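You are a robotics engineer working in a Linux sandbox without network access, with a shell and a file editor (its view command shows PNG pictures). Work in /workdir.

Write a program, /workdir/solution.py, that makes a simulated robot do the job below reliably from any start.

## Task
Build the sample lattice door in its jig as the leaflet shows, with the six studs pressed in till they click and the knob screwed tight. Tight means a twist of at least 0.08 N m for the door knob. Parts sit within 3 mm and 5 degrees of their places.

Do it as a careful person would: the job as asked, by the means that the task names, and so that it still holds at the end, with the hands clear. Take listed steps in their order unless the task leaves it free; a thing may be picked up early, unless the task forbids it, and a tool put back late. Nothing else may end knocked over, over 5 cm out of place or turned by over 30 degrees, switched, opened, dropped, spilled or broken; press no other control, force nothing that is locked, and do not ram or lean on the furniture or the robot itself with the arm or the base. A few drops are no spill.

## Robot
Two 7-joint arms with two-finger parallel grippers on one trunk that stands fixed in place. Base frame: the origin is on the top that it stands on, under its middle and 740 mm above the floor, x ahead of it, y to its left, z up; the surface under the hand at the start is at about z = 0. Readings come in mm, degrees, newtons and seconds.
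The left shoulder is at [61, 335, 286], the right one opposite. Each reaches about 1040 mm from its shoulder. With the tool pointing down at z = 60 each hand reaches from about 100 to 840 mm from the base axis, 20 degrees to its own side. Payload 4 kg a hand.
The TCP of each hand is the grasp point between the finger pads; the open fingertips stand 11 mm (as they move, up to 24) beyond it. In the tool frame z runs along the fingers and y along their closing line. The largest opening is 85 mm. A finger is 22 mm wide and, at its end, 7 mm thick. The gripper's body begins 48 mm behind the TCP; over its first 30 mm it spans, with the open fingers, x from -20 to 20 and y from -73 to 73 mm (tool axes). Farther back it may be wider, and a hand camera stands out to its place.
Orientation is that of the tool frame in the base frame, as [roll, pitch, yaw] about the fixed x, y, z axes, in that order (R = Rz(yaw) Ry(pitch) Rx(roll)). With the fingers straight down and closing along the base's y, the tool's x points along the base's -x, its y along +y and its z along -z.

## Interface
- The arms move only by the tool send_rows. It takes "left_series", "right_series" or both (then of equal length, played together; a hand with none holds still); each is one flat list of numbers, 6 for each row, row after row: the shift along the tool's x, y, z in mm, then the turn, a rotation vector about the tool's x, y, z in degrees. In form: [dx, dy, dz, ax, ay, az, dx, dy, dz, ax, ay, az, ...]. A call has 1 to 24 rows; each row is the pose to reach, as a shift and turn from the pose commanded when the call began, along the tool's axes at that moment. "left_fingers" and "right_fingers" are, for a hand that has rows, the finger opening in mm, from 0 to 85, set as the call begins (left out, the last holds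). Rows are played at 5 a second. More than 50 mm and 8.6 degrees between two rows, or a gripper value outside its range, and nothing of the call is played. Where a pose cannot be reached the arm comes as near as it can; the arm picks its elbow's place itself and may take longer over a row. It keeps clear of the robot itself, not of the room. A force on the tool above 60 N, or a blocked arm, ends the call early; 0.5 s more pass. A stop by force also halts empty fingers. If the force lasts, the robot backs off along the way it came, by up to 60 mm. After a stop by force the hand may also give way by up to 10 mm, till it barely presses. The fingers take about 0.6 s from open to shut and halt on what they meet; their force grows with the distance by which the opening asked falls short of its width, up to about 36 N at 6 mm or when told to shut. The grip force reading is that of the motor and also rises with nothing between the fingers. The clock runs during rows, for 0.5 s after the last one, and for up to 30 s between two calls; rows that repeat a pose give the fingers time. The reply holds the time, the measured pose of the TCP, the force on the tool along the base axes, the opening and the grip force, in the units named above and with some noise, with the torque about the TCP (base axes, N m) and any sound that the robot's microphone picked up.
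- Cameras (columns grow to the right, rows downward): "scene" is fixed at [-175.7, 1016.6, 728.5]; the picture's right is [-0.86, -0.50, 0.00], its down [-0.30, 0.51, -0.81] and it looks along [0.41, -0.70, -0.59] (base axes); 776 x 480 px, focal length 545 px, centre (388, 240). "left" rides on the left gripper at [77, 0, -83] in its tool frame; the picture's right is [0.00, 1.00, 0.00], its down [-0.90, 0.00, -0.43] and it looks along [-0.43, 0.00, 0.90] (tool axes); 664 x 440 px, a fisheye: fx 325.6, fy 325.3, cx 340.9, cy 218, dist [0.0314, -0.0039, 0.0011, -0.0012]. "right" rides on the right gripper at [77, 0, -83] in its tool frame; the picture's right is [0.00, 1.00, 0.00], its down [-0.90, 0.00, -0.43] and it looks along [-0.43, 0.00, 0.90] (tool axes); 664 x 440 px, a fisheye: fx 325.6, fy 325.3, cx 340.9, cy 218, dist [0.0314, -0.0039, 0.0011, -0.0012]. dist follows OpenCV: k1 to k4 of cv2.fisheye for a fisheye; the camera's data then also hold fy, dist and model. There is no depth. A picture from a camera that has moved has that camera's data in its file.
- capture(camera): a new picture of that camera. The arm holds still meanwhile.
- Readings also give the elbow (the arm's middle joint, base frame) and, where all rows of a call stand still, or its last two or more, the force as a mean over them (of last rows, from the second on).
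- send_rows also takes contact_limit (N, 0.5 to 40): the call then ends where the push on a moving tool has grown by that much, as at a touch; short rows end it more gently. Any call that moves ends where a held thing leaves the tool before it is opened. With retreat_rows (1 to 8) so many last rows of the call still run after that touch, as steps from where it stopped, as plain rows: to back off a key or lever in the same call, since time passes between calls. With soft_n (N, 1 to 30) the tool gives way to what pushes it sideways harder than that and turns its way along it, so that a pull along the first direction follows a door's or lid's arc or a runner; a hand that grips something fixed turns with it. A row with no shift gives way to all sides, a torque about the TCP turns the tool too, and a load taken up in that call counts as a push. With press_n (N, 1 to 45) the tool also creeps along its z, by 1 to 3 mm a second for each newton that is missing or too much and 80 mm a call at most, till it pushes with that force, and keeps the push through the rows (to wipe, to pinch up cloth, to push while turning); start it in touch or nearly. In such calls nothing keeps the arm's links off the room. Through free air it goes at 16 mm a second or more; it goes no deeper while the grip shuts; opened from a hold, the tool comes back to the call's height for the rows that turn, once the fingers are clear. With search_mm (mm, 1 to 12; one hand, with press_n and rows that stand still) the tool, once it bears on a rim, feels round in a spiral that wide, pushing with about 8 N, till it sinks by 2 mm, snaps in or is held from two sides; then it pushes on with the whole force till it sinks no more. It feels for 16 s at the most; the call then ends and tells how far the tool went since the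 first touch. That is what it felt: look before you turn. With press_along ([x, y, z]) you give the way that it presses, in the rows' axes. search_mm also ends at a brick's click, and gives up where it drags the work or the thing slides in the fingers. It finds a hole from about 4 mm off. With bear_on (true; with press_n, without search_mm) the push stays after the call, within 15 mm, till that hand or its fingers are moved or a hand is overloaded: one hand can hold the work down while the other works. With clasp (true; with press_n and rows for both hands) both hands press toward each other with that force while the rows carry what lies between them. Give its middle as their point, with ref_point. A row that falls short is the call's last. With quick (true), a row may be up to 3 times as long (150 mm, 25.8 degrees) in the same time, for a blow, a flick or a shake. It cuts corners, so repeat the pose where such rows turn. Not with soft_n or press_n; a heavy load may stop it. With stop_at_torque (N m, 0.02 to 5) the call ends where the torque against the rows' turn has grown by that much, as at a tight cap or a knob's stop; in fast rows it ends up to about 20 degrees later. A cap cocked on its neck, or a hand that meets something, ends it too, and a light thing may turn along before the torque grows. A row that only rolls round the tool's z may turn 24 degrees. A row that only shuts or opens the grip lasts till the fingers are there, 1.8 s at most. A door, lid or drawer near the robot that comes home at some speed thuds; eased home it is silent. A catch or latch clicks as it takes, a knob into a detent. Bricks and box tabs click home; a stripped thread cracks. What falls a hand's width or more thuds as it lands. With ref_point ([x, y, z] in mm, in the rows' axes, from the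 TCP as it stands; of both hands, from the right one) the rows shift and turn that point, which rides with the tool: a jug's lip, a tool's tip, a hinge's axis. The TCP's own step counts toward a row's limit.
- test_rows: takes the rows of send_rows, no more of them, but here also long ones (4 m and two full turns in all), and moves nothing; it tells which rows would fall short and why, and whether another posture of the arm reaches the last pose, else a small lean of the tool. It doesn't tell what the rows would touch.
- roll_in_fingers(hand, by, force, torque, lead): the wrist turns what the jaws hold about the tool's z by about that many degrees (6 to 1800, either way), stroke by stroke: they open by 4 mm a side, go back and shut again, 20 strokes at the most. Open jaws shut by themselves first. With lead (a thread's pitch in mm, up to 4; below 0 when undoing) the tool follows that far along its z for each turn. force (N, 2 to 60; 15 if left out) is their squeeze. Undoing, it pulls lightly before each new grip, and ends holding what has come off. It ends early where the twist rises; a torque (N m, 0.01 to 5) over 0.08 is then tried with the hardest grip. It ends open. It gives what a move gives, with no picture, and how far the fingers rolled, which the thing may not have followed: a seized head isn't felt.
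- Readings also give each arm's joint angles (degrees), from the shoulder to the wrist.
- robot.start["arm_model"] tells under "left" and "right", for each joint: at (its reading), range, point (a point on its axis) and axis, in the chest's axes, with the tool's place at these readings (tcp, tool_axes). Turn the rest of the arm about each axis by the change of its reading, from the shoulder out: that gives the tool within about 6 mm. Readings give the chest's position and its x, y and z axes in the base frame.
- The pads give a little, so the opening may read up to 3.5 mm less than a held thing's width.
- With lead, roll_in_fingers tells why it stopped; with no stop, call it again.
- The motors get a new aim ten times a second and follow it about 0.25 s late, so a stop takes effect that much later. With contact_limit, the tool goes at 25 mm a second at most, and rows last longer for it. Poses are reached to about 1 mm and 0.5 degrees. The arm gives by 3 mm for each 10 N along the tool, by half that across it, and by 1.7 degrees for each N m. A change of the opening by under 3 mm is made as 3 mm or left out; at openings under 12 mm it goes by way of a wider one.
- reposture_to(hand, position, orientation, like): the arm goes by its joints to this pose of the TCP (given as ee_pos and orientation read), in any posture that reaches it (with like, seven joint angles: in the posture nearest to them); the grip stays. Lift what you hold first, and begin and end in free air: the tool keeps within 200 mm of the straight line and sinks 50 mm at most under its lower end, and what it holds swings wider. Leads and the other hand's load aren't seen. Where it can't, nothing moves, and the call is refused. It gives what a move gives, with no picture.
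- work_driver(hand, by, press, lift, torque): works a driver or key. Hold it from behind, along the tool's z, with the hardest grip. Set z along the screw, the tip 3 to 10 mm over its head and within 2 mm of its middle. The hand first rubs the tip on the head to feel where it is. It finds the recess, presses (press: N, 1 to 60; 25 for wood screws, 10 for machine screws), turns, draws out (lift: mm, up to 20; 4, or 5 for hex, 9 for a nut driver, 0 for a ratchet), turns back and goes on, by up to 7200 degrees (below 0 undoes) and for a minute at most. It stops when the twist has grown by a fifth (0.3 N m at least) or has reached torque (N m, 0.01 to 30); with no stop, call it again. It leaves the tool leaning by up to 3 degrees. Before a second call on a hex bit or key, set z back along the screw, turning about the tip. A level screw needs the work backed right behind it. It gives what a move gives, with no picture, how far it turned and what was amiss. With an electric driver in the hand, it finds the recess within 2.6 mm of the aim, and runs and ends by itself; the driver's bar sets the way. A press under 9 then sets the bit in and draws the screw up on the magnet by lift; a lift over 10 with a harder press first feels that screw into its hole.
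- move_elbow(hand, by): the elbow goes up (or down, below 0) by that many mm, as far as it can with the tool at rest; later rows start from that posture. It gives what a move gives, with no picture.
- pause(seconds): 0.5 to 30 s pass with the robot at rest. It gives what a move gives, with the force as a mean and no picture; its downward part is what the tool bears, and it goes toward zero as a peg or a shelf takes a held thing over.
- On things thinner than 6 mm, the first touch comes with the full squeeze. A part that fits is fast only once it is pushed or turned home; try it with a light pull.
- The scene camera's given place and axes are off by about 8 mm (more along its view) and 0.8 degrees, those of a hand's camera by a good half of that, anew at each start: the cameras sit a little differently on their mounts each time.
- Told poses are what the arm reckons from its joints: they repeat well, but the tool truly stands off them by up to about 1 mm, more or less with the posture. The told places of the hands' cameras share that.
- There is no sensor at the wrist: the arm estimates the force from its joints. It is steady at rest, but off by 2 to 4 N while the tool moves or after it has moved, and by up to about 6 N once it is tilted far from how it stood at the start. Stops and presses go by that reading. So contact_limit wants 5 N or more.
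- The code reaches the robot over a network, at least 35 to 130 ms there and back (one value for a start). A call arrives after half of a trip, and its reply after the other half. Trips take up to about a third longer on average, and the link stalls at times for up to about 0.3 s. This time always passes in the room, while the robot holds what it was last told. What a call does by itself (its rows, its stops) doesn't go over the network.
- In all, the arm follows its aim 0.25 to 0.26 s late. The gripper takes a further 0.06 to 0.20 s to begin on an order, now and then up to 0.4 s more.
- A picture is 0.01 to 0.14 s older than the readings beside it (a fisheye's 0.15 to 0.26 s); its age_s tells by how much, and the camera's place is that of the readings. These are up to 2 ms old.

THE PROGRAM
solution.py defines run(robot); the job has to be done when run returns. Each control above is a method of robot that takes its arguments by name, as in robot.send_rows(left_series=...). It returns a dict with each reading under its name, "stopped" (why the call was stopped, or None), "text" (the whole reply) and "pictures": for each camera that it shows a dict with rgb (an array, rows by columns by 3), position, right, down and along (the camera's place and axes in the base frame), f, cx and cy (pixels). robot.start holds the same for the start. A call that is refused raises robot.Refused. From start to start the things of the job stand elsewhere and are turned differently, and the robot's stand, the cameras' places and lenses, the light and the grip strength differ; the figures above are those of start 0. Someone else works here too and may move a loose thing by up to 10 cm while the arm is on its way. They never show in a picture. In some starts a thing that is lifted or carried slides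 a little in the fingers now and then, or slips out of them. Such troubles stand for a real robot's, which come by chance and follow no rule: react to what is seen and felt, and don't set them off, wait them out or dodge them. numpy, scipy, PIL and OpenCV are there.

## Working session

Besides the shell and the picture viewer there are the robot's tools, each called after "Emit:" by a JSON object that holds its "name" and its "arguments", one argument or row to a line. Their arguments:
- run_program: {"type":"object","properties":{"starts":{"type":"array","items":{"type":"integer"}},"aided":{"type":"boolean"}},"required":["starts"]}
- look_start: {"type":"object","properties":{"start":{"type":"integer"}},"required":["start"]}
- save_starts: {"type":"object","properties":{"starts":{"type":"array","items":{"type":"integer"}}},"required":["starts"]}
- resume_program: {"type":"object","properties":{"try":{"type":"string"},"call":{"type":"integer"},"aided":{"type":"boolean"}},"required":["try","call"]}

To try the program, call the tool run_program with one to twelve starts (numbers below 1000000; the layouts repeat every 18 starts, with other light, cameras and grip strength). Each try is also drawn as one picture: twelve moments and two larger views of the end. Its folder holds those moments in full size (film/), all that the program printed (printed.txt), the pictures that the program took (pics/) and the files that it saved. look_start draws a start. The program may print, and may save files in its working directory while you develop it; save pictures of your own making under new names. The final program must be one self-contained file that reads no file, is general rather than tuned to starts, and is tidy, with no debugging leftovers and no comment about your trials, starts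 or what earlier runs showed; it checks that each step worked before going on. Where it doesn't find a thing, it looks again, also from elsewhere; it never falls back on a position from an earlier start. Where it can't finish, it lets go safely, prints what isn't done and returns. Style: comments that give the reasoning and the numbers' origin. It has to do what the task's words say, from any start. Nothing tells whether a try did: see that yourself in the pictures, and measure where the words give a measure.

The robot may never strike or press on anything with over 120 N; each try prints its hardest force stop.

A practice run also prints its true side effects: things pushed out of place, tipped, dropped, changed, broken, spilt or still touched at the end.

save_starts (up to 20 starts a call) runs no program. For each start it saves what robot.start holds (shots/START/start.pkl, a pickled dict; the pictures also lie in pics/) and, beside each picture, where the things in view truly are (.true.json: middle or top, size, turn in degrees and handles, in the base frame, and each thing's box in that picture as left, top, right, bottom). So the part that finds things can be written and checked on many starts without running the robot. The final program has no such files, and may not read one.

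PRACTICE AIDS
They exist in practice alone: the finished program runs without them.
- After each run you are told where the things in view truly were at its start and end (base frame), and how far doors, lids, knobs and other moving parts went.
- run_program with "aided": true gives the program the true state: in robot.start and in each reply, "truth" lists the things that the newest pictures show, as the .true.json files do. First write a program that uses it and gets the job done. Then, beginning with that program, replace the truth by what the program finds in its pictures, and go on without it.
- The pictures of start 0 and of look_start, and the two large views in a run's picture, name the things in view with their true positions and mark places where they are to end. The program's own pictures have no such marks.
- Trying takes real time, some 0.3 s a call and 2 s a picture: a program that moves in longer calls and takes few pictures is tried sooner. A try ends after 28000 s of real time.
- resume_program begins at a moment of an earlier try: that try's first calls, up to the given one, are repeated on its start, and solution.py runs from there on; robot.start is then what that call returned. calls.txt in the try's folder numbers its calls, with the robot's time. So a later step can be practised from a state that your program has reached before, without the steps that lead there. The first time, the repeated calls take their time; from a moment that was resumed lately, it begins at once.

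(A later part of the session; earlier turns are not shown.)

```bash
cd /workdir; wc -l src/*.py; cut -d' ' -f1 /tmp/mc3.txt | sort | uniq -c; grep FAIL /tmp/mc3.txt; ps aux | grep python | head
```

```text
    94 src/a_geometry.py
   236 src/b_shapes.py
   294 src/c_sight.py
   248 src/d_finding.py
    96 src/e_solids.py
   253 src/f_arms.py
   307 src/g_bench.py
   299 src/h_planning.py
   409 src/i_job.py
   255 src/j_job.py
  2491 total
      1 FAIL
     75 detour
     44 seat
FAIL 0 16 2 2 stud (275.2,223.3,-10.5) {'r': 240, 'col': 152, 'room': 248, 'jig': 5, 'things': 9} cpu 12
agent    10276  0.0  0.0   7696  3284 ?        S    01:59   0:00 timeout 2400 python3 t52.py 3 900 2
agent    10352  0.0  0.0   4320  2624 ?        S    02:12   0:00 grep python
```

```bash
cd /workdir; cat src/d_finding.py
```

```text
# ---------------------------------------------------------------------------
# Finding things on the bench
# ---------------------------------------------------------------------------

class Family:
    """Kinds of things with one outline (length, width) and one range of yellowness against the bench.

    turns: the ways round that this outline leaves open.  leeway: how far off the outline may place the thing.
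    """

    def __init__(self, kinds, outline, yellow, turns=(0,), leeway=(6, 6, 0, 0, 0, 3)):
        self.kinds, self.outline, self.yellow = kinds, outline, yellow
        self.turns, self.leeway = turns, leeway


LIGHT, DARK, BRASS, ANY = (0.07, 0.6), (-0.2, 0.2), (0.17, 3), (-3, 3)
JIG_FAMILY = Family(("jig",), (380, 200), ANY)
# Large before small: a short part's outline also fits into a long one's.
FAMILIES = (
    Family(("hinge stile", "lock stile"), (340, 28), LIGHT, (0, 180)),
    Family(("rack",), (222, 32), LIGHT),
    Family(("kick rail", "lock rail", "head rail"), (170, 28), LIGHT, (0, 180)),
    Family(("panel",), (82, 48), DARK, leeway=(6, 6, 0, 0, 0, 5)),
    Family(("muntin",), (95, 16), LIGHT, leeway=(6, 5, 0, 0, 0, 4)),
    Family(("long bar",), (186, 10), DARK, leeway=(7, 4, 0, 0, 0, 2)),
    Family(("short bar",), (127, 10), DARK, leeway=(7, 4, 0, 0, 0, 3)),
    Family(("stud",), (28, 10), BRASS, (0, 180), (7, 4, 0, 0, 0, 24)),
    Family(("knob",), (20, 20), BRASS, leeway=(10, 10, 0, 0, 0, 0)),
)
FAMILY_OF = {kind: family for family in FAMILIES for kind in family.kinds}
ON_BENCH = (5, 5, 0.3, 0.2, 0.1, 10)  # the spread of a thing that lies flat
PROPPED = (5, 5, 2, 4, 1.5, 10)  # and of one that lies on other things
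LEAFLET_ON_STAND = at(z=6) @ rx(-30)
COLUMNS = np.array([(60, 330), (60, -330), (0, 0)])  # the arms' feet and the mast hide what lies behind them


def sharpness(picture, points):
    """How good a look the camera has at these points: near and steep is best."""
    sight = picture.eye - points
    quality = np.maximum(sight[..., 2], 0) / length(sight) ** 2 * 300
    for column in COLUMNS:
        to_column, way = column - points[..., :2], sight[..., :2]
        along = np.clip((to_column * way).sum(-1) / (length(way) ** 2 + 1e-6), 0, 1)
        quality = quality * (length(to_column - along[..., None] * way) > 47)
    return quality


def best_pictures(pictures, thing, count=3):
    def worth(picture):
        points = np.vstack([thing.corners, thing.place])
        return (picture.shows(picture.project(points)) * sharpness(picture, points) ** 0.5).mean()
    return sorted(pictures, key=worth, reverse=True)[:count]


class TopView:
    """The pictures merged into one view from above, on a square round the given pose."""

    HEIGHT = 6.0  # every part has wood or brass at about this height

    def __init__(self, pictures, middle, half, cell):
        self.middle, self.cell = middle, cell
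        ticks = np.arange(-half, half + cell / 2, cell)
        x, y = np.meshgrid(ticks, ticks)
        self.points = apply(middle, np.dstack([x, y, np.full_like(x, self.HEIGHT)]))
        sums, self.seen = np.zeros(x.shape + (4,), np.float32), np.zeros(x.shape)
        for picture in pictures:
            pixels = picture.project(self.points)
            colours = picture.sample(picture.colours, pixels)
            quality = picture.shows(pixels) * sharpness(picture, self.points)
            self.seen = np.maximum(self.seen, quality)
            # Bare bench is proof of an empty place, while anything else may only stand in the line of sight.
            weight = quality ** 4 * (4 - 3 * colours[..., 0])
            sums += weight[..., None] * np.dstack([colours, np.ones_like(weight)])
        self.covered, self.red, self.yellow = np.moveaxis(sums[..., :3] / (sums[..., 3:] + 1e-9), -1, 0)
        self.covered[self.seen < 0.2] = 0.5

    def under(self, pose, outline):
        mask = np.zeros(self.seen.shape, np.uint8)
        corners = np.array([(-1, -1, 0), (1, -1, 0), (1, 1, 0), (-1, 1, 0)]) * (*outline, 0) / 2
        cells = apply(inverse(self.middle) @ pose, corners)[:, :2] / self.cell + len(mask) // 2
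        return cv2.fillConvexPoly(mask, np.round(cells).astype(np.int32), 1) > 0

    def erase(self, thing):
        self.covered[self.under(thing.pose, 2 * np.abs(thing.shape.boxes[:, :2]).max((0, 2)) + 3)] = 0.15

    def proposals(self, family, count, allowed):
        """(score, pose) where the family's outline is filled and has bare bench round it, best first."""
        # A part may reach over onto the grey table, which is not green either, but less red than any wood.
        image = (self.covered * np.clip(0.4 + 2.5 * (self.red + self.yellow / 2), 0.5, 1)).astype(np.float32)
        image = self.covered.astype(np.float32) if family.yellow == ANY else image
        size, centre = len(image), len(image) // 2
        long, wide = (2 * round(side / self.cell / 2 - 0.5) + 1 for side in family.outline)
        rim = max(2, round(6 / self.cell))
        found = []
        for angle in np.arange(0, 180, np.clip(500 / family.outline[0], 2.5, 15)):
            turned = cv2.warpAffine(image, cv2.getRotationMatrix2D((centre, centre), angle, 1), (size, size))
            score = cv2.blur(turned, (long, wide))
            for axis, (side, strip) in enumerate(((wide, (long, rim)), (long, (rim, wide)))):
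                beside, away = cv2.blur(turned, strip), side // 2 + rim
                score -= (np.roll(beside, away, axis) + np.roll(beside, -away, axis)) / 4
            peaks = (score > 0.4) & (score >= cv2.dilate(score, np.ones((7, 7), np.uint8)))
            found += [(score[i, j], self.middle @ rz(angle) @ at((j - centre) * self.cell, (i - centre) * self.cell))
                      for i, j in np.argwhere(peaks)]
        poses, tried = [], []
        for score, pose in sorted(found, key=lambda entry: -entry[0])[:3000]:
            if len(poses) == count:
                break
            if not allowed(pose) or any((np.abs(apply(back, pose[:3, 3])[:2]) < np.add(family.outline, 8) / 2).all()
                                        for back in tried):
                continue
            tried.append(inverse(pose))
            inside = self.under(pose, np.subtract(family.outline, 3))
            if family.yellow[0] < self.yellow[inside].mean() < family.yellow[1] and self.red[inside].mean() > 0.1:
                poses.append((score, pose))
                trace("   proposal", family.kinds[0], round(score, 2), pose[:2, 3], self.yellow[inside].mean())  # DBG
        return poses

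    def leaflet_foot(self):
        """Roughly the middle of the leaflet's lower edge, which stands some 210 mm behind the jig's middle."""
        along = np.linspace(-200, 200, 41)
        inside = grid_of(along, (5, 12), (0,))
        outside = np.vstack([grid_of(along, (-6,), (0,)), grid_of((-218, 218), np.linspace(0, 20, 8), (0,))])

        def contrast(pose):
            cells = (apply(pose, points)[:, :2] / self.cell + len(self.seen) // 2 for points in (inside, outside))
            within, without = (self.covered[tuple(cell.astype(int).T[::-1])].mean() for cell in cells)
            return within - without

        places = grid_of(np.arange(-140, 141, 10), np.arange(160, 270, 5), np.arange(-12, 12.1, 1.5))
        return self.middle @ max((flat(*place) for place in places), key=contrast)


def fit_leaflet(pictures, foot):
    leaflet = Thing("leaflet", foot @ LEAFLET_ON_STAND, (15, 4, 3, 0.2, 0.6, 1))
    search(pictures, leaflet, (), (24, 4, 0, 0, 0, 0))
    refine(pictures, [leaflet], [leaflet], (), (6, 4, 3, 2))
    return leaflet.pose


def settled(thing, ground):
    """The pose in which a level thing would come to rest on this ground: with its weight as low as it can be."""
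    boxes, (low, high) = thing.shape.boxes, bounds(thing.shape)
    middle = centre_of(boxes) * (1, 0, 0)
    # 3 mm in from its edges, so that a thing which only touches another is not taken to lie on it.
    sole = grid_of(np.linspace(low[0] + 3, high[0] - 3, 25), np.linspace(low[1] + 3, high[1] - 3, 3), (0,))
    within = ((sole[:, None, :2] >= boxes[:, :2, 0]) & (sole[:, None, :2] <= boxes[:, :2, 1])).all(2)
    heights = ground.tops(apply(thing.pose, sole)) - np.where(within, boxes[:, 2, 0], np.inf).min(1)
    slopes = grid_of(np.linspace(-0.4, 0.4, 161), np.linspace(-0.4, 0.4, 9))
    middles = (heights - slopes @ (sole - middle)[:, :2].T).max(1)
    best = np.argmin(middles + length(slopes))
    pitch, roll = np.degrees(np.arctan(slopes[best]))
    return thing.pose @ at(*middle + (0, 0, middles[best])) @ ry(-pitch) @ rx(roll) @ at(*-middle)


def leaning(thing, ground):
    """Poses in which a level part would lean sideways, if the ground is higher along one side than along the other."""
    low, high = bounds(thing.shape)
    left, right = (ground.tops(apply(thing.pose, grid_of(np.linspace(low[0], high[0], 25), (y,), (0,)))).max()
                   for y in (high[1] + 5, low[1] - 5))
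    edge, sense = (low[1], 1) if left > right else (high[1], -1)
    return [thing.pose @ at(0, edge, min(left, right)) @ rx(sense * angle) @ at(0, -edge)
            for angle in (16, 28, 40) if abs(left - right) > 6]


def fitted(views, thing, others, leeway, may_lean=False):
    """The level thing fitted to the views: flat on the bench, or propped up by others if that agrees better."""
    search(views, thing, others, leeway)
    refine(views, [thing], [thing], others, (3, 2, 2))
    ground, fits = solids_of(others), [thing]
    if settled(thing, ground)[2, 3] > 1:
        propped = Thing(thing.kind, settled(thing.moved(thing.expected), ground), PROPPED, thing.roll)
        search(views, propped, others, leeway)
        propped.expect(settled(propped.moved(flat(*propped.place[:2], yaw_of(propped.pose))), ground), PROPPED)
        fits.append(propped)
    for pose in leaning(thing.moved(thing.expected), ground) if may_lean else ():
        fits.append(Thing(thing.kind, pose, PROPPED, thing.roll))
        search(views, fits[-1], others, np.add(leeway, (0, 2, 4, 0, 0, 0)))
    for fit in fits[1:]:
        search(views, fit, others, (3, 2, 5, 6, 3, 1))
        refine(views, [fit], [fit], others, (3, 2, 2))
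    return max(fits, key=lambda fit: agreement(views, fit, others)[1]) if fits[1:] else thing


def identify(pictures, family, pose, others, kinds=None, rolls=(0,)):
    """Fit each kind of the family near the pose, in each way that it may lie.

    Gives the best fit, its agreement, and its lead in evidence over any other kind or way round.
    """
    level, kinds, fits = flat(*pose[:2, 3], yaw_of(pose)), kinds or family.kinds, []
    views = best_pictures(pictures, Thing(kinds[0], level))
    for roll in rolls:
        guess = Thing(kinds[0], level, ON_BENCH, roll)
        if isinstance(guess.shape, Turned):
            turns, leeway = (range(0, 360, 45), (8, 8, 0, 0, 0, 22)) if roll == 90 else (family.turns, family.leeway)
            fits += [fitted(views, guess.moved(level @ rz(turn)), others, leeway) for turn in turns]
            continue
        # Wooden parts of a family differ by a few pockets only.  At one and the same pose all else cancels out.
        guess = fitted(views, guess, others, family.leeway, len(rolls) > 1)
        for _ in range(2):
            variants = [Thing(kind, guess.pose @ rz(turn), guess.spread, roll) for kind in kinds for turn in family.turns]
            if len(variants) > 1:
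                guess = max(variants, key=lambda fit: agreement(views, fit, others)[1])
                guess = guess.moved(guess.pose)
                refine(views, [guess], [guess], others, (3, 2))
        fits += variants
    # Where the evidence is even, a thing is more likely upright.
    ratings = sorted(((evidence - 3 * bool(fit.roll), quality, fit) for fit in fits
                      for quality, evidence in [agreement(views, fit, others)]), key=lambda rating: -rating[0])
    trace("   fits", [(t.kind[:4], t.roll, round(e), round(float(q), 2)) for e, q, t in ratings[:4]])  # DBG
    evidence, quality, thing = ratings[0]
    return thing, quality, evidence - ratings[1][0] if len(ratings) > 1 else math.inf


def likely_places(picture, lost, others, radius, count):
    """Level poses within the radius at which the picture has the lost thing's edges, even on top of other things."""
    # The edges of the things that are known are no sign of this one.
    known = np.zeros(picture.usable.shape, np.uint8)
    for edges in edges_of([picture], others, others):
        for pixel, along in zip(edges.pixels, edges.along):
            cv2.line(known, *(np.round(pixel + side * 3 * along).astype(int).tolist() for side in (-1, 1)), 1, 3)
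    rest = copy.copy(picture)
    rest.slopes = tuple(slopes * (1 - known[..., None]) for slopes in picture.slopes)
    centre, (long, wide) = at(*lost.place[:2]), FAMILY_OF[lost.kind].outline
    view = TopView([picture], centre, radius + long, 2)
    tops, found = solids_of(others).tops(view.points), []
    for angle in np.arange(0, 360 if long < 30 else 180, np.clip(200 / long, 1.2, 15)):
        pose = centre @ rz(angle)
        shifts = apply(rz(angle), grid_of(*(np.arange(-radius, radius, max(1.6, side / 25)) for side in (long, wide)), (0,)))
        spine = shifts[:, None] + np.linspace(-0.4, 0.4, 7)[:, None] * long * pose[:3, 0]
        cells = tuple(np.clip(spine[..., k] / 2 + len(tops) / 2, 0, len(tops) - 1).astype(int) for k in (1, 0))
        shifts[:, 2] = (tops[cells][:, :4].max(1) + tops[cells][:, 3:].max(1)) / 2
        shifts = shifts[(view.covered[cells].mean(1) > 0.6) & (length(shifts[:, :2]) < radius)]
        edges = Edges(rest, lost.moved(pose), ())
        for samples, keep in ((14, 150), (90, 3)) if len(shifts) and edges.count else ():
            chosen = slice(None, None, 1 + edges.count // samples)
            scores = np.concatenate([edges.support(rest.project(edges.points[chosen] + part[:, None]), chosen).mean(1)
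                                     for part in np.array_split(shifts, 1 + len(shifts) // 20000)])
            best = np.argsort(-scores)[:keep]
            shifts = shifts[best]
            found += [(score, at(*shift) @ pose) for score, shift in zip(scores[best], shifts) if keep == 3]
    poses = []
    for _, pose in sorted(found, key=lambda entry: -entry[0]):
        steps = [np.abs(step_between(pose, other)) for other in poses]
        if len(poses) < count and not any(step[0] < 7 and step[1] < 4 and step[5] < 600 / long for step in steps):
            poses.append(pose)
    return poses
```

```bash
cd /workdir; cat src/g_bench.py
```

```text
# ---------------------------------------------------------------------------
# What is known of the bench, and getting about on it
# ---------------------------------------------------------------------------

STOCK = {"hinge stile": 1, "lock stile": 1, "kick rail": 1, "lock rail": 1, "head rail": 1, "stud": 6, "muntin": 1,
         "panel": 2, "long bar": 2, "short bar": 3, "knob": 1, "rack": 1}
SIGHT = at(77, 0, -83) @ ry(-13)  # the line of sight midway between the picture's top and the fingers
SURE = 0.42  # agreement with the pictures: a thing that is there has 0.5 to 0.8, a wrong pose about 0.25


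def jig_as_seen(picture, near):
    """Where the jig seems to be to a camera whose own place is still off, most of all along its view."""
    fits = []
    for nearer in (0, 8, -8, 16, -16, 24, -24):
        seen = Thing("jig", at(*picture.pose[:3, 2] * -nearer) @ near, (10, 10, 10, 1, 1, 2))
        search([picture], seen, (), (18, 18, 3, 0, 0, 3))
        refine([picture], [seen], [seen], (), (6, 4, 3, 2, 2))
        fits.append((agreement([picture], seen, ())[0], seen))
        if fits[-1][0] > 0.68:
            break
    return max(fits, key=lambda fit: fit[0])[1]


class Bench:
    def __init__(self, robot):
        self.robot = robot
        self.arms = [Arm(robot, name) for name in HANDS]
        self.jig, self.room, self.surveyed = None, Solids(), False
        self.loose, self.fitted = [], []
        self.held = None  # the plan whose thing is in the fingers
        self.lost = None  # a thing that has fallen and is not found yet, at the pose where it was last held

    @property
    def things(self):
        return [self.jig] + self.fitted + self.loose if self.jig else []

    @property
    def door(self):
        return raised(self.jig.pose, BOARD_TOP)

    def other(self, arm):
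        return self.arms[arm is self.arms[0]]

    # --- Getting about

    def furnish(self, leaflet):
        """Note what stands round the jig, and give each arm a rest out to its own side, with the elbow up."""
        self.room = fixtures(self.jig.pose, leaflet)
        for arm in self.arms:
            postures = [np.array([-bearing, 18, 0, 97, 0, 65, 0], float) for bearing in (70, 45, 20, 0, -20)]
            arm.rest = max(postures, key=lambda joints: arm.body(joints).gap(self.room, 15))
        for arm in self.arms:
            # But for a hand-over only one arm is away from its rest, so the other one is a fixture like any.
            arm.fixtures = MAST + self.room + self.other(arm).column + self.other(arm).body(self.other(arm).rest)

    def holder(self):
        return self.held and self.held.arm

    def obstacles(self, arm, without=None):
        """All that the arm keeps clear of in transit, but for its own column."""
        obstacles = BENCH + arm.fixtures + solids_of([thing for thing in self.things if thing is not without], 7)
        other = self.other(arm)
        return obstacles + other.present() + self.held.carried.along(other.pose) if other is self.holder() else obstacles

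    def park(self, arm):
        if not arm.parked and arm is not self.holder():
            rest = np.r_[arm.rest[:6], np.clip(arm.joints[6], -110, 110)]
            for attempt in range(3):
                route = arm.way_to(arm.chain(rest)[0], hand_solids(arm.opening), self.obstacles(arm) + self.other(arm).present())
                if route:
                    arm.glide(route[0])
                    arm.take_posture(rest)
                    arm.parked = True
                    return
                self.unwind(arm)
            raise Mishap(f"the {arm.name} arm finds no way to its rest")

    def unwind(self, arm):
        """Get out of a posture that has joints at their ends: straight up, then by the joints to a plain one."""
        arm.move(raised(arm.aim, max(20, 190 - arm.pose[2, 3])), 20)
        postures = [np.r_[first, arm.rest[1:6], np.clip(arm.joints[6], -110, 110)] for first in range(-120, 121, 15)]
        for joints in sorted(postures, key=lambda joints: length(arm.chain(joints)[0][:3, 3] - arm.pose[:3, 3])):
            way = hand_solids(85).along(rows_between(arm.pose, arm.chain(joints)[0]))
            if (way + arm.body(joints)).gap(self.obstacles(arm)) > 0:
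                return arm.take_posture(joints)

    def approaches(self, arm, goal, opening, from_here=True, more=Solids()):
        """Clear ways for the empty hand: from where it is, then anew from rest.  Each is (rest, rows, last posture)."""
        hand, obstacles = hand_solids(max(arm.opening, opening)), self.obstacles(arm) + more
        route = from_here and arm.route(arm.joints, arm.aim, goal, hand, obstacles)
        if route:
            yield None, *route
        # The twist at the outset decides how much of the turning the elbow takes off the last joint.
        rests = [np.r_[arm.rest[:6], last] for last in (-130, -65, 0, 65, 130)]
        rests.sort(key=lambda joints: -math.cos(math.radians(arm.polar(goal)[5] - arm.polar(arm.chain(joints)[0])[5])))
        for rest in rests[:1] + [rest for rest in rests[1:] if rest[6] % 130 == 0]:
            route = arm.route(rest, arm.chain(rest)[0], goal, hand, obstacles)
            if route:
                yield rest, *route
                return

    def go(self, arm, approach, opening):
        rest, rows, _ = approach
        self.park(self.other(arm))
        if rest is not None:
            self.park(arm)
            arm.take_posture(rest)
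        arm.parked = False
        arm.glide(rows, opening=opening)

    def travel(self, arm, goal, opening):
        """Take the empty hand to this pose by a way that is clear; False if there is none."""
        approach = next(self.approaches(arm, goal, opening), None)
        if approach:
            self.go(arm, approach, opening)
        return bool(approach)

    def look(self, target, distance, arms=None, twists=range(-135, 136, 45), slants=(0, 22, 42)):
        """A picture of the target from about that far, as steeply as an arm can take it; None if none can."""
        options = []
        for arm, slant, twist in itertools.product(arms or self.arms, slants, twists):
            heading = math.degrees(math.atan2(*(target - arm.shoulder)[1::-1])) + twist
            for side in range(0, 360, 45) if slant else (0,):
                sight = at(*target) @ rz(side) @ ry(slant) @ rz(heading - side) @ DOWN @ at(z=-distance)
                pose = sight @ inverse(SIGHT)
                if arm.ease(pose) > 8:
                    way = step_between(arm.pose, pose)
                    cost = 2 * slant + length(way[:3]) / 20 + length(way[3:]) / 6 + 30 * (not self.other(arm).parked)
                    options.append((cost, arm, pose, rod(sight[:3, 3], target + unit(sight[:3, 3] - target) * 40, 5)))
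        tries = 0
        for _, arm, pose, line in sorted(options, key=lambda option: option[0]):
            fixed = BENCH + arm.fixtures + arm.column
            if tries < 6 and line.gap(fixed) > 0 and hand_solids(85).along(pose).gap(fixed + solids_of(self.things, 8)) > 0:
                tries += 1
                if self.travel(arm, pose, 85):
                    return arm.picture()
        return None

    # --- The first look round

    def find_jig(self):
        """Each arm looks down on the bench before its own shoulder, then to either side of that."""
        pictures = []
        for bearing in (0, 40, -30):
            waiting = self.arms * 2  # one hand may have to make way for the other first
            while waiting:
                arm = waiting.pop(0)
                route = arm.route(arm.joints, arm.aim, arm.from_polar((bearing, 340, 290, 0, 0, 0)),
                                  hand_solids(85), MAST + self.other(arm).body(self.other(arm).joints))
                if route:
                    waiting = [entry for entry in waiting if entry is not arm]
                    arm.glide(route[0])
                    pictures.append(arm.picture())
            view = TopView(pictures, at(300), 1000, 5)
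            for _, pose in view.proposals(JIG_FAMILY, 3, lambda pose: True):
                picture = best_pictures(pictures, Thing("jig", pose), 1)[0]
                seen = max((jig_as_seen(picture, pose @ rz(turn)) for turn in (0, 180)),
                           key=lambda seen: agreement([picture], seen, ())[0])
                if agreement([picture], seen, ())[0] > SURE:
                    self.jig = Thing("jig", flat(*seen.place[:2], yaw_of(seen.pose)), ON_BENCH)
                    # Till it has been seen, the leaflet is taken to stand as near as it ever could.
                    self.furnish(self.jig.pose @ at(y=170) @ LEAFLET_ON_STAND)
                    return
        raise Mishap("the jig is not to be seen")

    def calibrate(self, arm, pictures):
        """Seen with the hand turned three ways, the jig tells how the camera truly sits on the hand."""
        for twist, along in ((-100, -70), (0, 0), (100, 70)):
            target = apply(self.door, (along * arm.outward, 0, 0))
            picture = self.look(target, 220, [arm], (twist,)) or self.look(target, 320, [arm], (twist,))
            if picture:
                seen = jig_as_seen(picture, self.jig.pose)
                picture.slack.pose = (inverse(picture.told) @ self.jig.pose @ inverse(seen.pose) @ picture.pose
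                                      @ inverse(arm.mount.pose))
                pictures.append(picture)
                trace("calibration view", agreement([picture], self.jig, ())[0])  # DBG
        self.adjust(pictures, [self.jig])

    def adjust(self, pictures, things):
        """Fit things, cameras and the arms' slack to all these pictures at once."""
        free = things + [arm.mount for arm in self.arms] + [picture.slack for picture in pictures]
        refine(pictures, things, free, self.things)
        self.jig.pose = flat(*self.jig.place[:2], yaw_of(self.jig.pose), self.jig.place[2])
        trace("mounts", *(step_between(at(), arm.mount.pose) for arm in self.arms), self.jig.place)  # DBG

    def survey_spots(self):
        """Spots whose pictures overlap and cover the bench between the two neighbouring kits."""
        return [apply(self.jig.pose, (x, y, 0)) for i, x in enumerate((-440, -150, 150, 440))
                for y in (-170, 130)[::1 if i % 2 else -1]]

    def first_survey(self):
        if not self.jig:
            self.find_jig()
        close, wide = [], []
        for arm in self.arms:
            self.calibrate(arm, close)
            spots = [spot for spot in self.survey_spots() if arm.outward * spot[1] > 0]
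            wide += [self.look(spot, 310, [arm]) or self.look(spot, 310) for spot in spots[::-arm.outward]]
        pictures = close + [picture for picture in wide if picture]
        leaflet = fit_leaflet(pictures, self.take_stock(pictures).leaflet_foot())
        self.furnish(leaflet)
        self.leaflet = leaflet  # DBG
        self.adjust(pictures, [self.jig] + [thing for thing in self.loose if isinstance(thing.shape, Blocks)])
        self.seek(FAMILIES, self.jig.place, pictures)
        self.surveyed = True

    # --- Keeping track of the loose things

    def missing(self, family):
        known = sum(thing.kind in family.kinds for thing in self.loose + self.fitted)
        return sum(STOCK[kind] for kind in family.kinds) - known

    def within_job(self, pose):
        x, y, _ = apply(inverse(self.jig.pose), pose[:3, 3])
        return -550 < x < 640 and -420 < y < 400

    def adopt(self, thing, quality):
        """Enter a thing among the loose ones, if it is clearly seen and its place is not taken."""
        if quality <= SURE or solids_of([thing], -3).gap(solids_of(self.loose + self.fitted)) <= 0:
            return False
        trace("found", thing.kind, thing.place, round(yaw_of(thing.pose), 1), round(quality, 2), thing.roll)  # DBG
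        self.loose.append(thing)
        if self.lost and self.lost.kind == thing.kind:
            thing.handled = self.lost.handled
        if self.lost and self.missing(FAMILY_OF[self.lost.kind]) <= 0:
            self.lost = None
        return True

    def take_stock(self, pictures):
        """Forget the things at whose places these pictures show bare bench, and look for those that are missing."""
        view = TopView(pictures, self.jig.pose, 720, 2)
        for thing in list(self.loose):
            inside = view.under(thing.pose, np.subtract(FAMILY_OF[thing.kind].outline, 3))
            if thing.place[2] < 3 and (view.covered[inside] < 0.3).mean() > 0.4:
                trace("gone", thing.kind, thing.place)  # DBG
                self.loose.remove(thing)
        for thing in self.things:
            view.erase(thing)
        for family in FAMILIES:
            if self.missing(family) > 0:
                fallen = self.lost and self.lost.handled and self.lost.kind in family.kinds
                kinds, rolls = ([self.lost.kind], self.lost.rolls) if fallen else (family.kinds, (0,))
                fits = [(score, *identify(pictures, family, pose, self.things, kinds, rolls)[:2])
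                        for score, pose in view.proposals(family, self.missing(family) + 2, self.within_job)]
                for _, thing, quality in sorted(fits, key=lambda fit: -fit[0] / 2 - fit[2]):
                    if self.missing(family) > 0 and self.adopt(thing, quality):
                        view.erase(thing)
        return view

    def seek(self, families, near, pictures=()):
        """Look at each stretch of bench that these pictures show badly, nearest first, till nothing is missing."""
        spots = apply(self.jig.pose, grid_of(np.arange(-500, 600, 60), np.arange(-350, 380, 60), (6,)))
        hidden = self.room + MAST + solids_of([self.jig]) + self.arms[0].column + self.arms[1].column
        spots = [spot for spot in spots if solids([(-1, 1) * 3], at(*spot)).gap(hidden, 1) > 0]
        spots, pictures, counted = np.array(sorted(spots, key=lambda spot: length(spot - near))), list(pictures), 0
        while any(self.missing(family) > 0 for family in families):
            for picture in pictures[counted:]:
                spots = spots[picture.shows(picture.project(spots)) * sharpness(picture, spots) < 0.65]
            if not len(spots):
                break
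            picture, spots, counted = self.look(spots[0], 290), spots[1:], len(pictures)
            if picture:
                pictures.append(picture)
                self.take_stock(pictures)

    def align(self, picture, *hiding):
        """Correct the camera's place by the jig and the door, so that things are measured against the door."""
        picture.slack.expect(at(), (1.5, 1.5, 1.5, 0.3, 0.3, 0.3))
        door = [self.jig] + [thing for thing in self.fitted if isinstance(thing.shape, Blocks)]
        refine([picture], door, [picture.slack], self.things + list(hiding), (6, 4, 3, 2, 2))
        trace("aligned", step_between(at(), picture.slack.pose).round(2).tolist())  # DBG

    def two_looks(self, target, distance):
        """Pictures from straight above and from the side, which together also tell heights."""
        pictures = [self.look(target, distance), self.look(target, distance, slants=(30, 42))]
        return [picture for picture in pictures if picture]

    def fallen_fit(self, pictures, lost, radius):
        """The pose within the radius, lying on any face, in which the lost thing agrees best with the pictures."""
        family, others = FAMILY_OF[lost.kind], [thing for thing in self.things if thing is not lost]
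        best = lost, 0.0
        for roll in lost.rolls:
            fits = [identify(pictures, family, pose, others, [lost.kind], [roll])[0] for picture in pictures
                    for pose in likely_places(picture, Thing(lost.kind, lost.pose, roll=roll), others, radius, 4)]
            # Twice round, for the fit in another roll may end at the limit of its leeway.
            for count in (3, 1):
                fits = sorted(fits, key=lambda fit: -agreement(pictures, fit, others)[1])[:count]
                fits = [identify(pictures, family, fit.pose, others, [lost.kind], lost.rolls)[0] for fit in fits]
            best = max([best] + [(fit, agreement(pictures, fit, others)[0]) for fit in fits], key=lambda entry: entry[1])
            if best[1] > SURE + 0.15:
                break
        return best

    def find_lost(self):
        """A fallen thing may lie on the bench, the jig, the door or other parts."""
        lost = self.lost
        # The arm goes on for up to 60 mm before it stops, and round things roll on.
        for radius in (80, 200):
            pictures = self.two_looks(lost.place * (1, 1, 0), 140 + radius)
            thing, quality = self.fallen_fit(pictures, lost, radius)
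            # So many poses were tried that a wrong one may well agree a little.
            if self.adopt(thing, quality - 0.08):
                self.lost = None
                return
        self.seek([FAMILY_OF[lost.kind]], lost.place, pictures)
```

```bash
cd /workdir; cat src/h_planning.py
```

```text
# ---------------------------------------------------------------------------
# Choosing an arm, a grasp and a way
# ---------------------------------------------------------------------------

CARRY = 55.0  # a carried thing's underside: the pressed studs' heads are the highest things, at 44 mm
STAND_OFF, SPARE = 70.0, 16.0  # in a hand-over: how far back a hand waits, and how much wider than the part it opens

# Per kind: its width where it is taken, the fingertips' height above its underside, and the places along it
# where the pads bear on plain wood.  The tips keep above the jig's fences (stiles), the ledges (rails) and
# the frame (panels).
HOLDS = {"hinge stile": (28, 8, (0, 25, -15, 45, 65)), "lock stile": (28, 8, (0, 25, -15, 45, 65, -85)),
         "kick rail": (28, 12, (0, 20, -20, 38, -38, 65, -65)), "lock rail": (28, 12, (0, 20, -20, 38, -38, 65, -65)),
         "head rail": (28, 12, (0, 20, -20, 38, -38, 65, -65)),
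         "muntin": (16, 3, (0, 14, -14, 28, -28, 42, -42)), "panel": (29.6, 10, (0, 18, -18)),
         "long bar": (10, 2.5, (0, 21, -21, 43, -43, 66, -66, 86, -86)),
         "short bar": (10, 2.5, (0, 41, -41, 58, -58)), "knob": (24, 15, (0,))}


class Grasp:
    """The tool's pose in a thing's frame, with the lower corner of the fingertips at the given height.

    With a roll the hand comes down leaning sideways (`taking`); the closing pads then square the thing up.
    frame: the one that the other measures are given in, for a thing that lies on a slant.
    """

    def __init__(self, width, tips, x=0.0, y=0.0, turn=0.0, pitch=0.0, cost=0.0, roll=0.0, frame=at()):
        self.width, self.cost, self.up = width, cost + abs(pitch) / 2 + 2.5 * abs(roll), frame[:3, 2]
        tip = frame @ flat(x, y, turn, tips + 11 * abs(math.sin(math.radians(pitch))))
        self.pose, self.taking = (tip @ rx(lean) @ DOWN @ ry(pitch) @ at(z=-fingertip(width)) for lean in (0, roll))

    def covers(self, along, within=9):
        """Whether this point of a lying stud's axis comes to lie between the pads, that near to their middle."""
        x, _, z = apply(inverse(self.taking), (along, 0, 7))
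        return abs(x) < within and z < fingertip(self.width) - 1.5


def stud_grasp(way, shift, turn, pitch=0.0, roll=0.0, higher=0.0):
    """A lying stud held by its "head", "shank" or "ends", that far off the pads' middle; None if that can't hold."""
    skew = abs((turn + 45) % 90 - 45)
    # The head is so nearly a ball that it may be taken well askew.
    width, middle, cost = {"head": (13.6 + skew / 16, 4, 0), "shank": (5.6, -14, 50), "ends": (27, -2.1, 30)}[way]
    x, y, _ = apply(flat(middle, 0, turn), (shift, 0, 0))
    tips = 1.3 + higher + (width / 2 + 10) * abs(math.sin(math.radians(roll)))
    grasp = Grasp(width, tips, x, y, turn, pitch, cost + skew + abs(shift) + 8 * higher, roll)
    holds = {"head": grasp.covers(4), "shank": grasp.covers(-7), "ends": grasp.covers(11) and grasp.covers(-15, 12.5)}[way]
    clear = hand_solids(round(width + 6)).along(grasp.taking).gap(solids(SHAPES["stud"].boxes)) > 0.8
    return grasp if holds and clear else None


@functools.lru_cache(None)
def odd_stud_grasps():
    """Many more holds, spread at random, for a stud that lies close to a wall or at the end of the reach."""
    random, grasps = np.random.default_rng(0), []
    for count in range(3000):
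        skew, pitch, roll, shift = random.uniform(-1, 1, 4) * (1, 50, 10, 1) * (1, *random.integers(0, 2, 2), 1)
        turn = 180 * random.integers(2)
        grasps.append(stud_grasp("head", 12 * shift, turn + 44 * skew, pitch, roll))
        if count % 2:
            grasps += [stud_grasp("ends", 10 * shift, turn + 90 + 28 * skew, pitch / 2),
                       stud_grasp("shank", 2 * shift, turn + 8 * skew, pitch / 4)]
        if count % 6 == 0:  # for one in a groove beside the jig's pads, which are 4 mm high
            grasps += [stud_grasp("ends", 10 * shift, turn + 90 + 20 * skew, higher=4),
                       stud_grasp("head", 10 * shift, turn + 44 * skew, higher=4)]
    return [grasp for grasp in grasps if grasp]


def rolled_grasps(kind, roll):
    """Holds on a wooden part that has rolled over, square to those of its faces that stand nearly upright."""
    grasps = []
    for face, x in itertools.product((90, 180, -90), HOLDS[kind][2]):
        slant, boxes = abs((roll - face + 180) % 360 - 180), boxes_round(rx(face), SHAPES[kind].boxes)
        sections = [boxes[(boxes[:, 0, 0] < x + half) & (boxes[:, 0, 1] > x - half), 1:] for half in (3, 13)]
        middle, whole = ((section.min((0, 2)), section.max((0, 2))) for section in sections)
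        # Only where the part is the same all along the pads, with no pin or shoulder between them.
        if slant < 55 and np.allclose(middle, whole):
            (left, bottom), (right, top) = whole
            grasps += [Grasp(round(right - left, 1), bottom + part * (top - bottom), x, (left + right) / 2, turn, pitch,
                             abs(x) / 3 + 40 * part + slant / 2, frame=shape_of(kind, roll).axis @ rx(-face))
                       for part in (0.25, 0.45, 0.6) for turn in (0, 180) for pitch in (0, 20, -20, 40, -40)]
    return grasps


@functools.lru_cache(None)
def grasps_for(kind, roll, to_fit):
    """to_fit: the thing goes straight into the door, and not just to a handier spot on the bench."""
    # A lying stud or knob is taken leaning toward its head, so that the camera is on top once it hangs
    # upright.  The pads cover the head's straight part and leave 8 mm or more of the shank free.
    if kind == "stud" and to_fit:
        return [Grasp(13.6, 1.3, x, pitch=-lean, cost=lean / 2) for x, lean in ((5.4, 18), (2.0, 30), (-0.3, 45))]
    if kind == "knob" and roll == 90 and to_fit:
        return [Grasp(24, 2, -3, pitch=-lean) for lean in (10, 20, 32, 45)]
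    if kind == "stud":
        return list(filter(None, (stud_grasp("head", shift, turn, pitch) for shift in (0, -6, 6, -10, 10)
                                  for turn in (0, 180) for pitch in (0, 20, -20, 40, -40, 55, -55))))
    if roll and kind != "knob":
        return rolled_grasps(kind, roll)
    # A fallen knob is taken by its head, or by its stem if that sticks up.
    width, tips, places = {0: HOLDS[kind], 90: (24, 4, (0,)), 180: (12, 21, (0,))}[roll]
    turns = range(0, 360, 30) if kind == "knob" and roll != 90 else (0, 180)
    leans = [(pitch, 0) for pitch in (0, 10, -10, 20, -20, 32, -32, 45, -45)] + [(0, 10), (0, -10)] * (width > 25)
    grasps = [Grasp(width, tips, x, 0, turn, pitch, abs(x) / 3, lean) for x in places for turn in turns for pitch, lean in leans]
    if kind == "panel" and not to_fit:
        grasps += [Grasp(63.6, 8, 0, 0, turn + 90, pitch, 10, lean) for turn in turns for pitch, lean in leans]
    return grasps


class Plan:
    def __init__(self, arm, thing, grasp, opening, goal):
        self.arm, self.thing, self.grasp, self.opening, self.goal = arm, thing, grasp, opening, goal
        self.pick, self.place = thing.pose @ grasp.taking, goal @ grasp.pose
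        self.near_pick = at(*thing.pose[:3, :3] @ grasp.up * 22) @ self.pick
        self.over_pick = raised(self.pick, max(25, CARRY - thing.corners[:, 2].min()))
        self.over_place = raised(self.place, max(0, CARRY - thing.moved(goal).corners[:, 2].min()))
        self.as_picked = self.in_hand = inverse(grasp.pose)
        self.carried = hand_solids(grasp.width) + solids(thing.shape.boxes, self.in_hand, 2)
        self.wide = max(50, opening)  # the fingers open wide for a look between them
        self.approach = self.seat = None


class Planner(Bench):
    def __init__(self, robot):
        super().__init__(robot)
        self.setbacks = collections.Counter()  # how often an arm has failed with a grasp
        self.ways = {}  # the approaches that have been worked out since anything last moved

    def strain(self, arm, pose, opening, obstacles, least, up=np.array([0, 0, 1])):
        """What it costs to come down to this pose: more near a thing or a joint's limit; None if it can't be done."""
        ease = min(arm.ease(pose), arm.ease(raised(pose, 50)))
        if ease < 2.5:
            return None
        hand = hand_solids(opening).along([pose, at(*25 * up) @ pose, raised(pose, 55)])
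        gap = hand.gap(obstacles, 4)
        if gap < least or hand.gap(BENCH, 2) < 0.5:
            return None
        return 4 * (4 - gap) + max(0, 12 - ease)

    def options(self, thing, goals, grasps):
        """The plans whose two ends are in reach and clear, the easiest first."""
        things = solids_of(other for other in self.things if other is not thing)
        options = []
        for arm in self.arms:
            obstacles = arm.fixtures + arm.column + things
            for grasp in grasps:
                pick = thing.pose @ grasp.taking
                # 6 mm on either side of the thing, or 3 mm where its neighbours leave no more.
                for spare in (12, 6):
                    picking = self.strain(arm, pick, grasp.width + spare, obstacles, 1, thing.pose[:3, :3] @ grasp.up)
                    if picking is not None:
                        break
                else:
                    continue
                way = step_between(arm.pose, pick)
                picking += (grasp.cost + 2 * (12 - spare) + length(way[:3]) / 60 + length(way[3:]) / 25
                            + 12 * (not self.other(arm).parked) + 20 * self.setbacks[arm, grasp])
                for goal in goals:
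                    placing = self.strain(arm, goal @ grasp.pose, grasp.width + 4, obstacles, 0.1)
                    if placing is not None:
                        turning = length(step_between(pick, goal @ grasp.pose)[3:]) / 12
                        options.append((picking + placing / 2 + turning, Plan(arm, thing, grasp, grasp.width + spare, goal)))
        return sorted(options, key=lambda option: option[0])

    def ways_to(self, plan, from_here):
        """The approaches after which the arm also gets down to the thing."""
        arm = plan.arm
        key = arm, plan.pick.tobytes(), from_here
        if key not in self.ways:
            self.ways[key] = [approach for approach in self.approaches(arm, plan.over_pick, plan.wide, from_here)
                              if arm.follow(approach[2], rows_between(plan.over_pick, plan.pick))]
        return self.ways[key]

    def passable(self, plan, from_here):
        """Whether the arm gets there, down and up, over to the goal and down again, all within its joints' ranges."""
        arm = plan.arm
        obstacles = self.obstacles(arm, plan.thing)
        for plan.approach in self.ways_to(plan, from_here):
            over = arm.route(plan.approach[2], plan.over_pick, plan.over_place, plan.carried, obstacles)
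            down = over and arm.follow(over[1], rows_between(plan.over_place, plan.place))
            if down and arm.links(down[-1]).gap(obstacles) > 0:
                return True
        return False

    def first_passable(self, options, tries=16, from_here=True):
        within_reach = (plan for _, plan in options[:6 * tries] if self.ways_to(plan, from_here))
        return next((plan for plan in itertools.islice(within_reach, tries) if self.passable(plan, from_here)), None)

    def free_spots(self, thing, near):
        """Poses on the bench where the thing would lie 30 mm clear of all else, nearest first; then those with 14 mm."""
        others = solids_of(other for other in self.things if other is not thing)
        others += MAST + self.room + self.arms[0].column + self.arms[1].column
        spots = apply(self.jig.pose, grid_of(np.arange(-480, 541, 60), np.arange(-280, 301, 20), (0,)))
        tight = []
        for spot, yaw in itertools.product(sorted(spots, key=lambda spot: length(spot - near)), range(0, 360, 45)):
            pose = flat(*spot[:2], yaw_of(self.jig.pose) + yaw)
            x, y, _ = apply(inverse(self.jig.pose) @ pose, thing.moved(at()).corners).T
            gap = solids(thing.shape.boxes, pose).gap(others, 31) if x.min() > -515 and y.min() > -350 else 0
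            if gap > 30:
                yield pose
            elif gap > 14:
                tight.append(pose)
        yield from tight

    def takers(self, thing):
        """The grasps with which some arm can lift the thing from where it lies, the best first."""
        options = self.options(thing, [thing.pose], grasps_for(thing.kind, thing.roll, False))
        if thing.kind == "stud" and (len(options) < 12 or options[0][0] > 50):
            options = sorted(options + self.options(thing, [thing.pose], odd_stud_grasps()), key=lambda option: option[0])
        return list(dict.fromkeys(plan.grasp for _, plan in options))[:30]

    def plan_by_way_of_bench(self, thing, goals):
        """A plan that lays the thing down where some arm can take it as the door needs it."""
        takers = self.takers(thing)
        spots = self.free_spots(thing, (thing.place + goals[0][:3, 3]) / 2)
        self.loose.remove(thing)
        try:
            # The nearest few dozen spots and headings first, the easiest of them foremost; then farther ones.
            for _ in range(12 * bool(takers)):
                stops = []
                for spot in itertools.islice(spots, 48):
                    onward = self.options(thing.moved(spot), goals, grasps_for(thing.kind, thing.roll, True)[:44])
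                    there = onward and self.options(thing, [spot], takers)
                    if there:
                        stops.append((there[0][0] + 2 * onward[0][0], there, onward))
                for _, there, onward in sorted(stops, key=lambda stop: stop[0])[:8]:
                    plan = self.first_passable(onward, 3, False) and self.first_passable(there, 4)
                    if plan:
                        return plan
        finally:
            self.loose.append(thing)
        return None

    def plan_to_lay_down(self, plan, goals=()):
        """A plan that takes the held thing to a free spot; with goals, to one from which it can go on to them.  Or None."""
        arm, thing = plan.arm, plan.thing
        fixed, obstacles = arm.fixtures + arm.column + solids_of(self.things), self.obstacles(arm)
        plans = (Plan(arm, thing, plan.grasp, plan.opening, spot) for spot in self.free_spots(thing, arm.pose[:3, 3])
                 if self.strain(arm, spot @ plan.grasp.pose, plan.grasp.width + 8, fixed, 1) is not None
                 and (not goals or self.options(thing.moved(spot), goals, grasps_for(thing.kind, 0, True)[:44])))
        for aside in itertools.islice(plans, 60):
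            route = arm.route(arm.joints, arm.aim, aside.over_place, aside.carried, obstacles)
            if route and arm.follow(route[1], rows_between(aside.over_place, aside.place)):
                return aside
        return None

    def meetings(self, plan, grasp):
        """Poses between the arms for the held part's upright frame, with both hands at ease; the easiest first."""
        arms, options = (plan.arm, self.other(plan.arm)), []
        # Neither hand is to point upward.  Lying level, a hand needs 130 mm to pass over the door.
        spots = grid_of((300, 380, 460, 540), (-120, 0, 120), (130, 190, 280))
        for roll, yaw in itertools.product(range(0, 360, 15), range(0, 360, 30)):
            turn = rz(yaw) @ rx(roll)
            tools = turn @ inverse(plan.thing.shape.axis) @ plan.grasp.pose, turn @ grasp.pose
            for spot in spots if max(tool[2, 2] for tool in tools) < 0.1 else ():
                ease = min(arm.ease(at(*spot) @ tool @ at(z=-away)) for arm, tool in zip(arms, tools) for away in (0, STAND_OFF))
                if ease > 12:
                    turning = length(step_between(plan.arm.pose, tools[0])[3:])
                    options.append((spot[2] / 5 + max(0, 35 - ease) + turning / 8, at(*spot) @ turn))
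        return [pose for _, pose in sorted(options, key=lambda option: option[0])]

    def plan_to_hand_over(self, plan):
        """A plan that holds the part up for the other hand, and that hand's plan to take it by its true sides; or None."""
        giver, taker, thing = plan.arm, self.other(plan.arm), plan.thing
        obstacles, back = self.obstacles(giver), inverse(thing.shape.axis)
        fixed = BENCH + MAST + self.room + giver.column + taker.column + solids_of(self.things, 7)

        def sweep(grasp):
            return hand_solids(grasp.width + SPARE).along([grasp.pose @ at(z=-away) for away in (0, 30, STAND_OFF)])

        giving = sweep(plan.grasp).along(back)
        grasps = (grasp for grasp in sorted(grasps_for(thing.kind, 0, True), key=lambda grasp: grasp.cost)
                  if giving.gap(sweep(grasp)) > 5)
        for grasp in itertools.islice(grasps, 12):
            both = giving + sweep(grasp) + solids(SHAPES[thing.kind].boxes)
            clear = [pose for pose in self.meetings(plan, grasp) if both.along(pose).gap(fixed) > 5]
            # The easiest few are much alike, and may all fail for the same reason.
            for pose in clear[:12:3] + clear[12::1 + len(clear) // 12]:
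                holding = Plan(giver, thing, plan.grasp, plan.opening, pose @ back)
                taking = Plan(taker, Thing(thing.kind, pose), grasp, grasp.width + SPARE, pose)
                route, waiting = giver.route(giver.joints, giver.aim, holding.place, plan.carried, obstacles), taking.pick @ at(z=-STAND_OFF)
                there = route and giver.links(route[1]) + plan.carried.along(holding.place)
                approach = route and next(self.approaches(taker, waiting, taking.opening, False, there), None)
                if approach and taker.follow(approach[2], rows_between(waiting, taking.pick)):
                    return holding, taking
        return None

    def way_out(self, thing):
        """A shift along the bench that takes a hemmed-in part to where the fingers fit beside it, or None."""
        others = solids_of(other for other in self.things if other is not thing) + self.room + MAST
        body, start = solids(thing.shape.boxes), thing.pose
        allowed = np.minimum(0, body.along(start).gaps(others, 1) - 1)
        for distance, bearing in itertools.product((15, 30, 50), range(0, 360, 45)):
            shift = at(*apply(rz(yaw_of(start) + bearing), (distance, 0, 0)))
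            if (body.along(rows_between(start, shift @ start, 5)).gaps(others, 1) >= allowed).all():
                thing.pose = shift @ start
                takers, thing.pose = self.takers(thing), start
                if len(takers) > 3:
                    return shift
        return None
```

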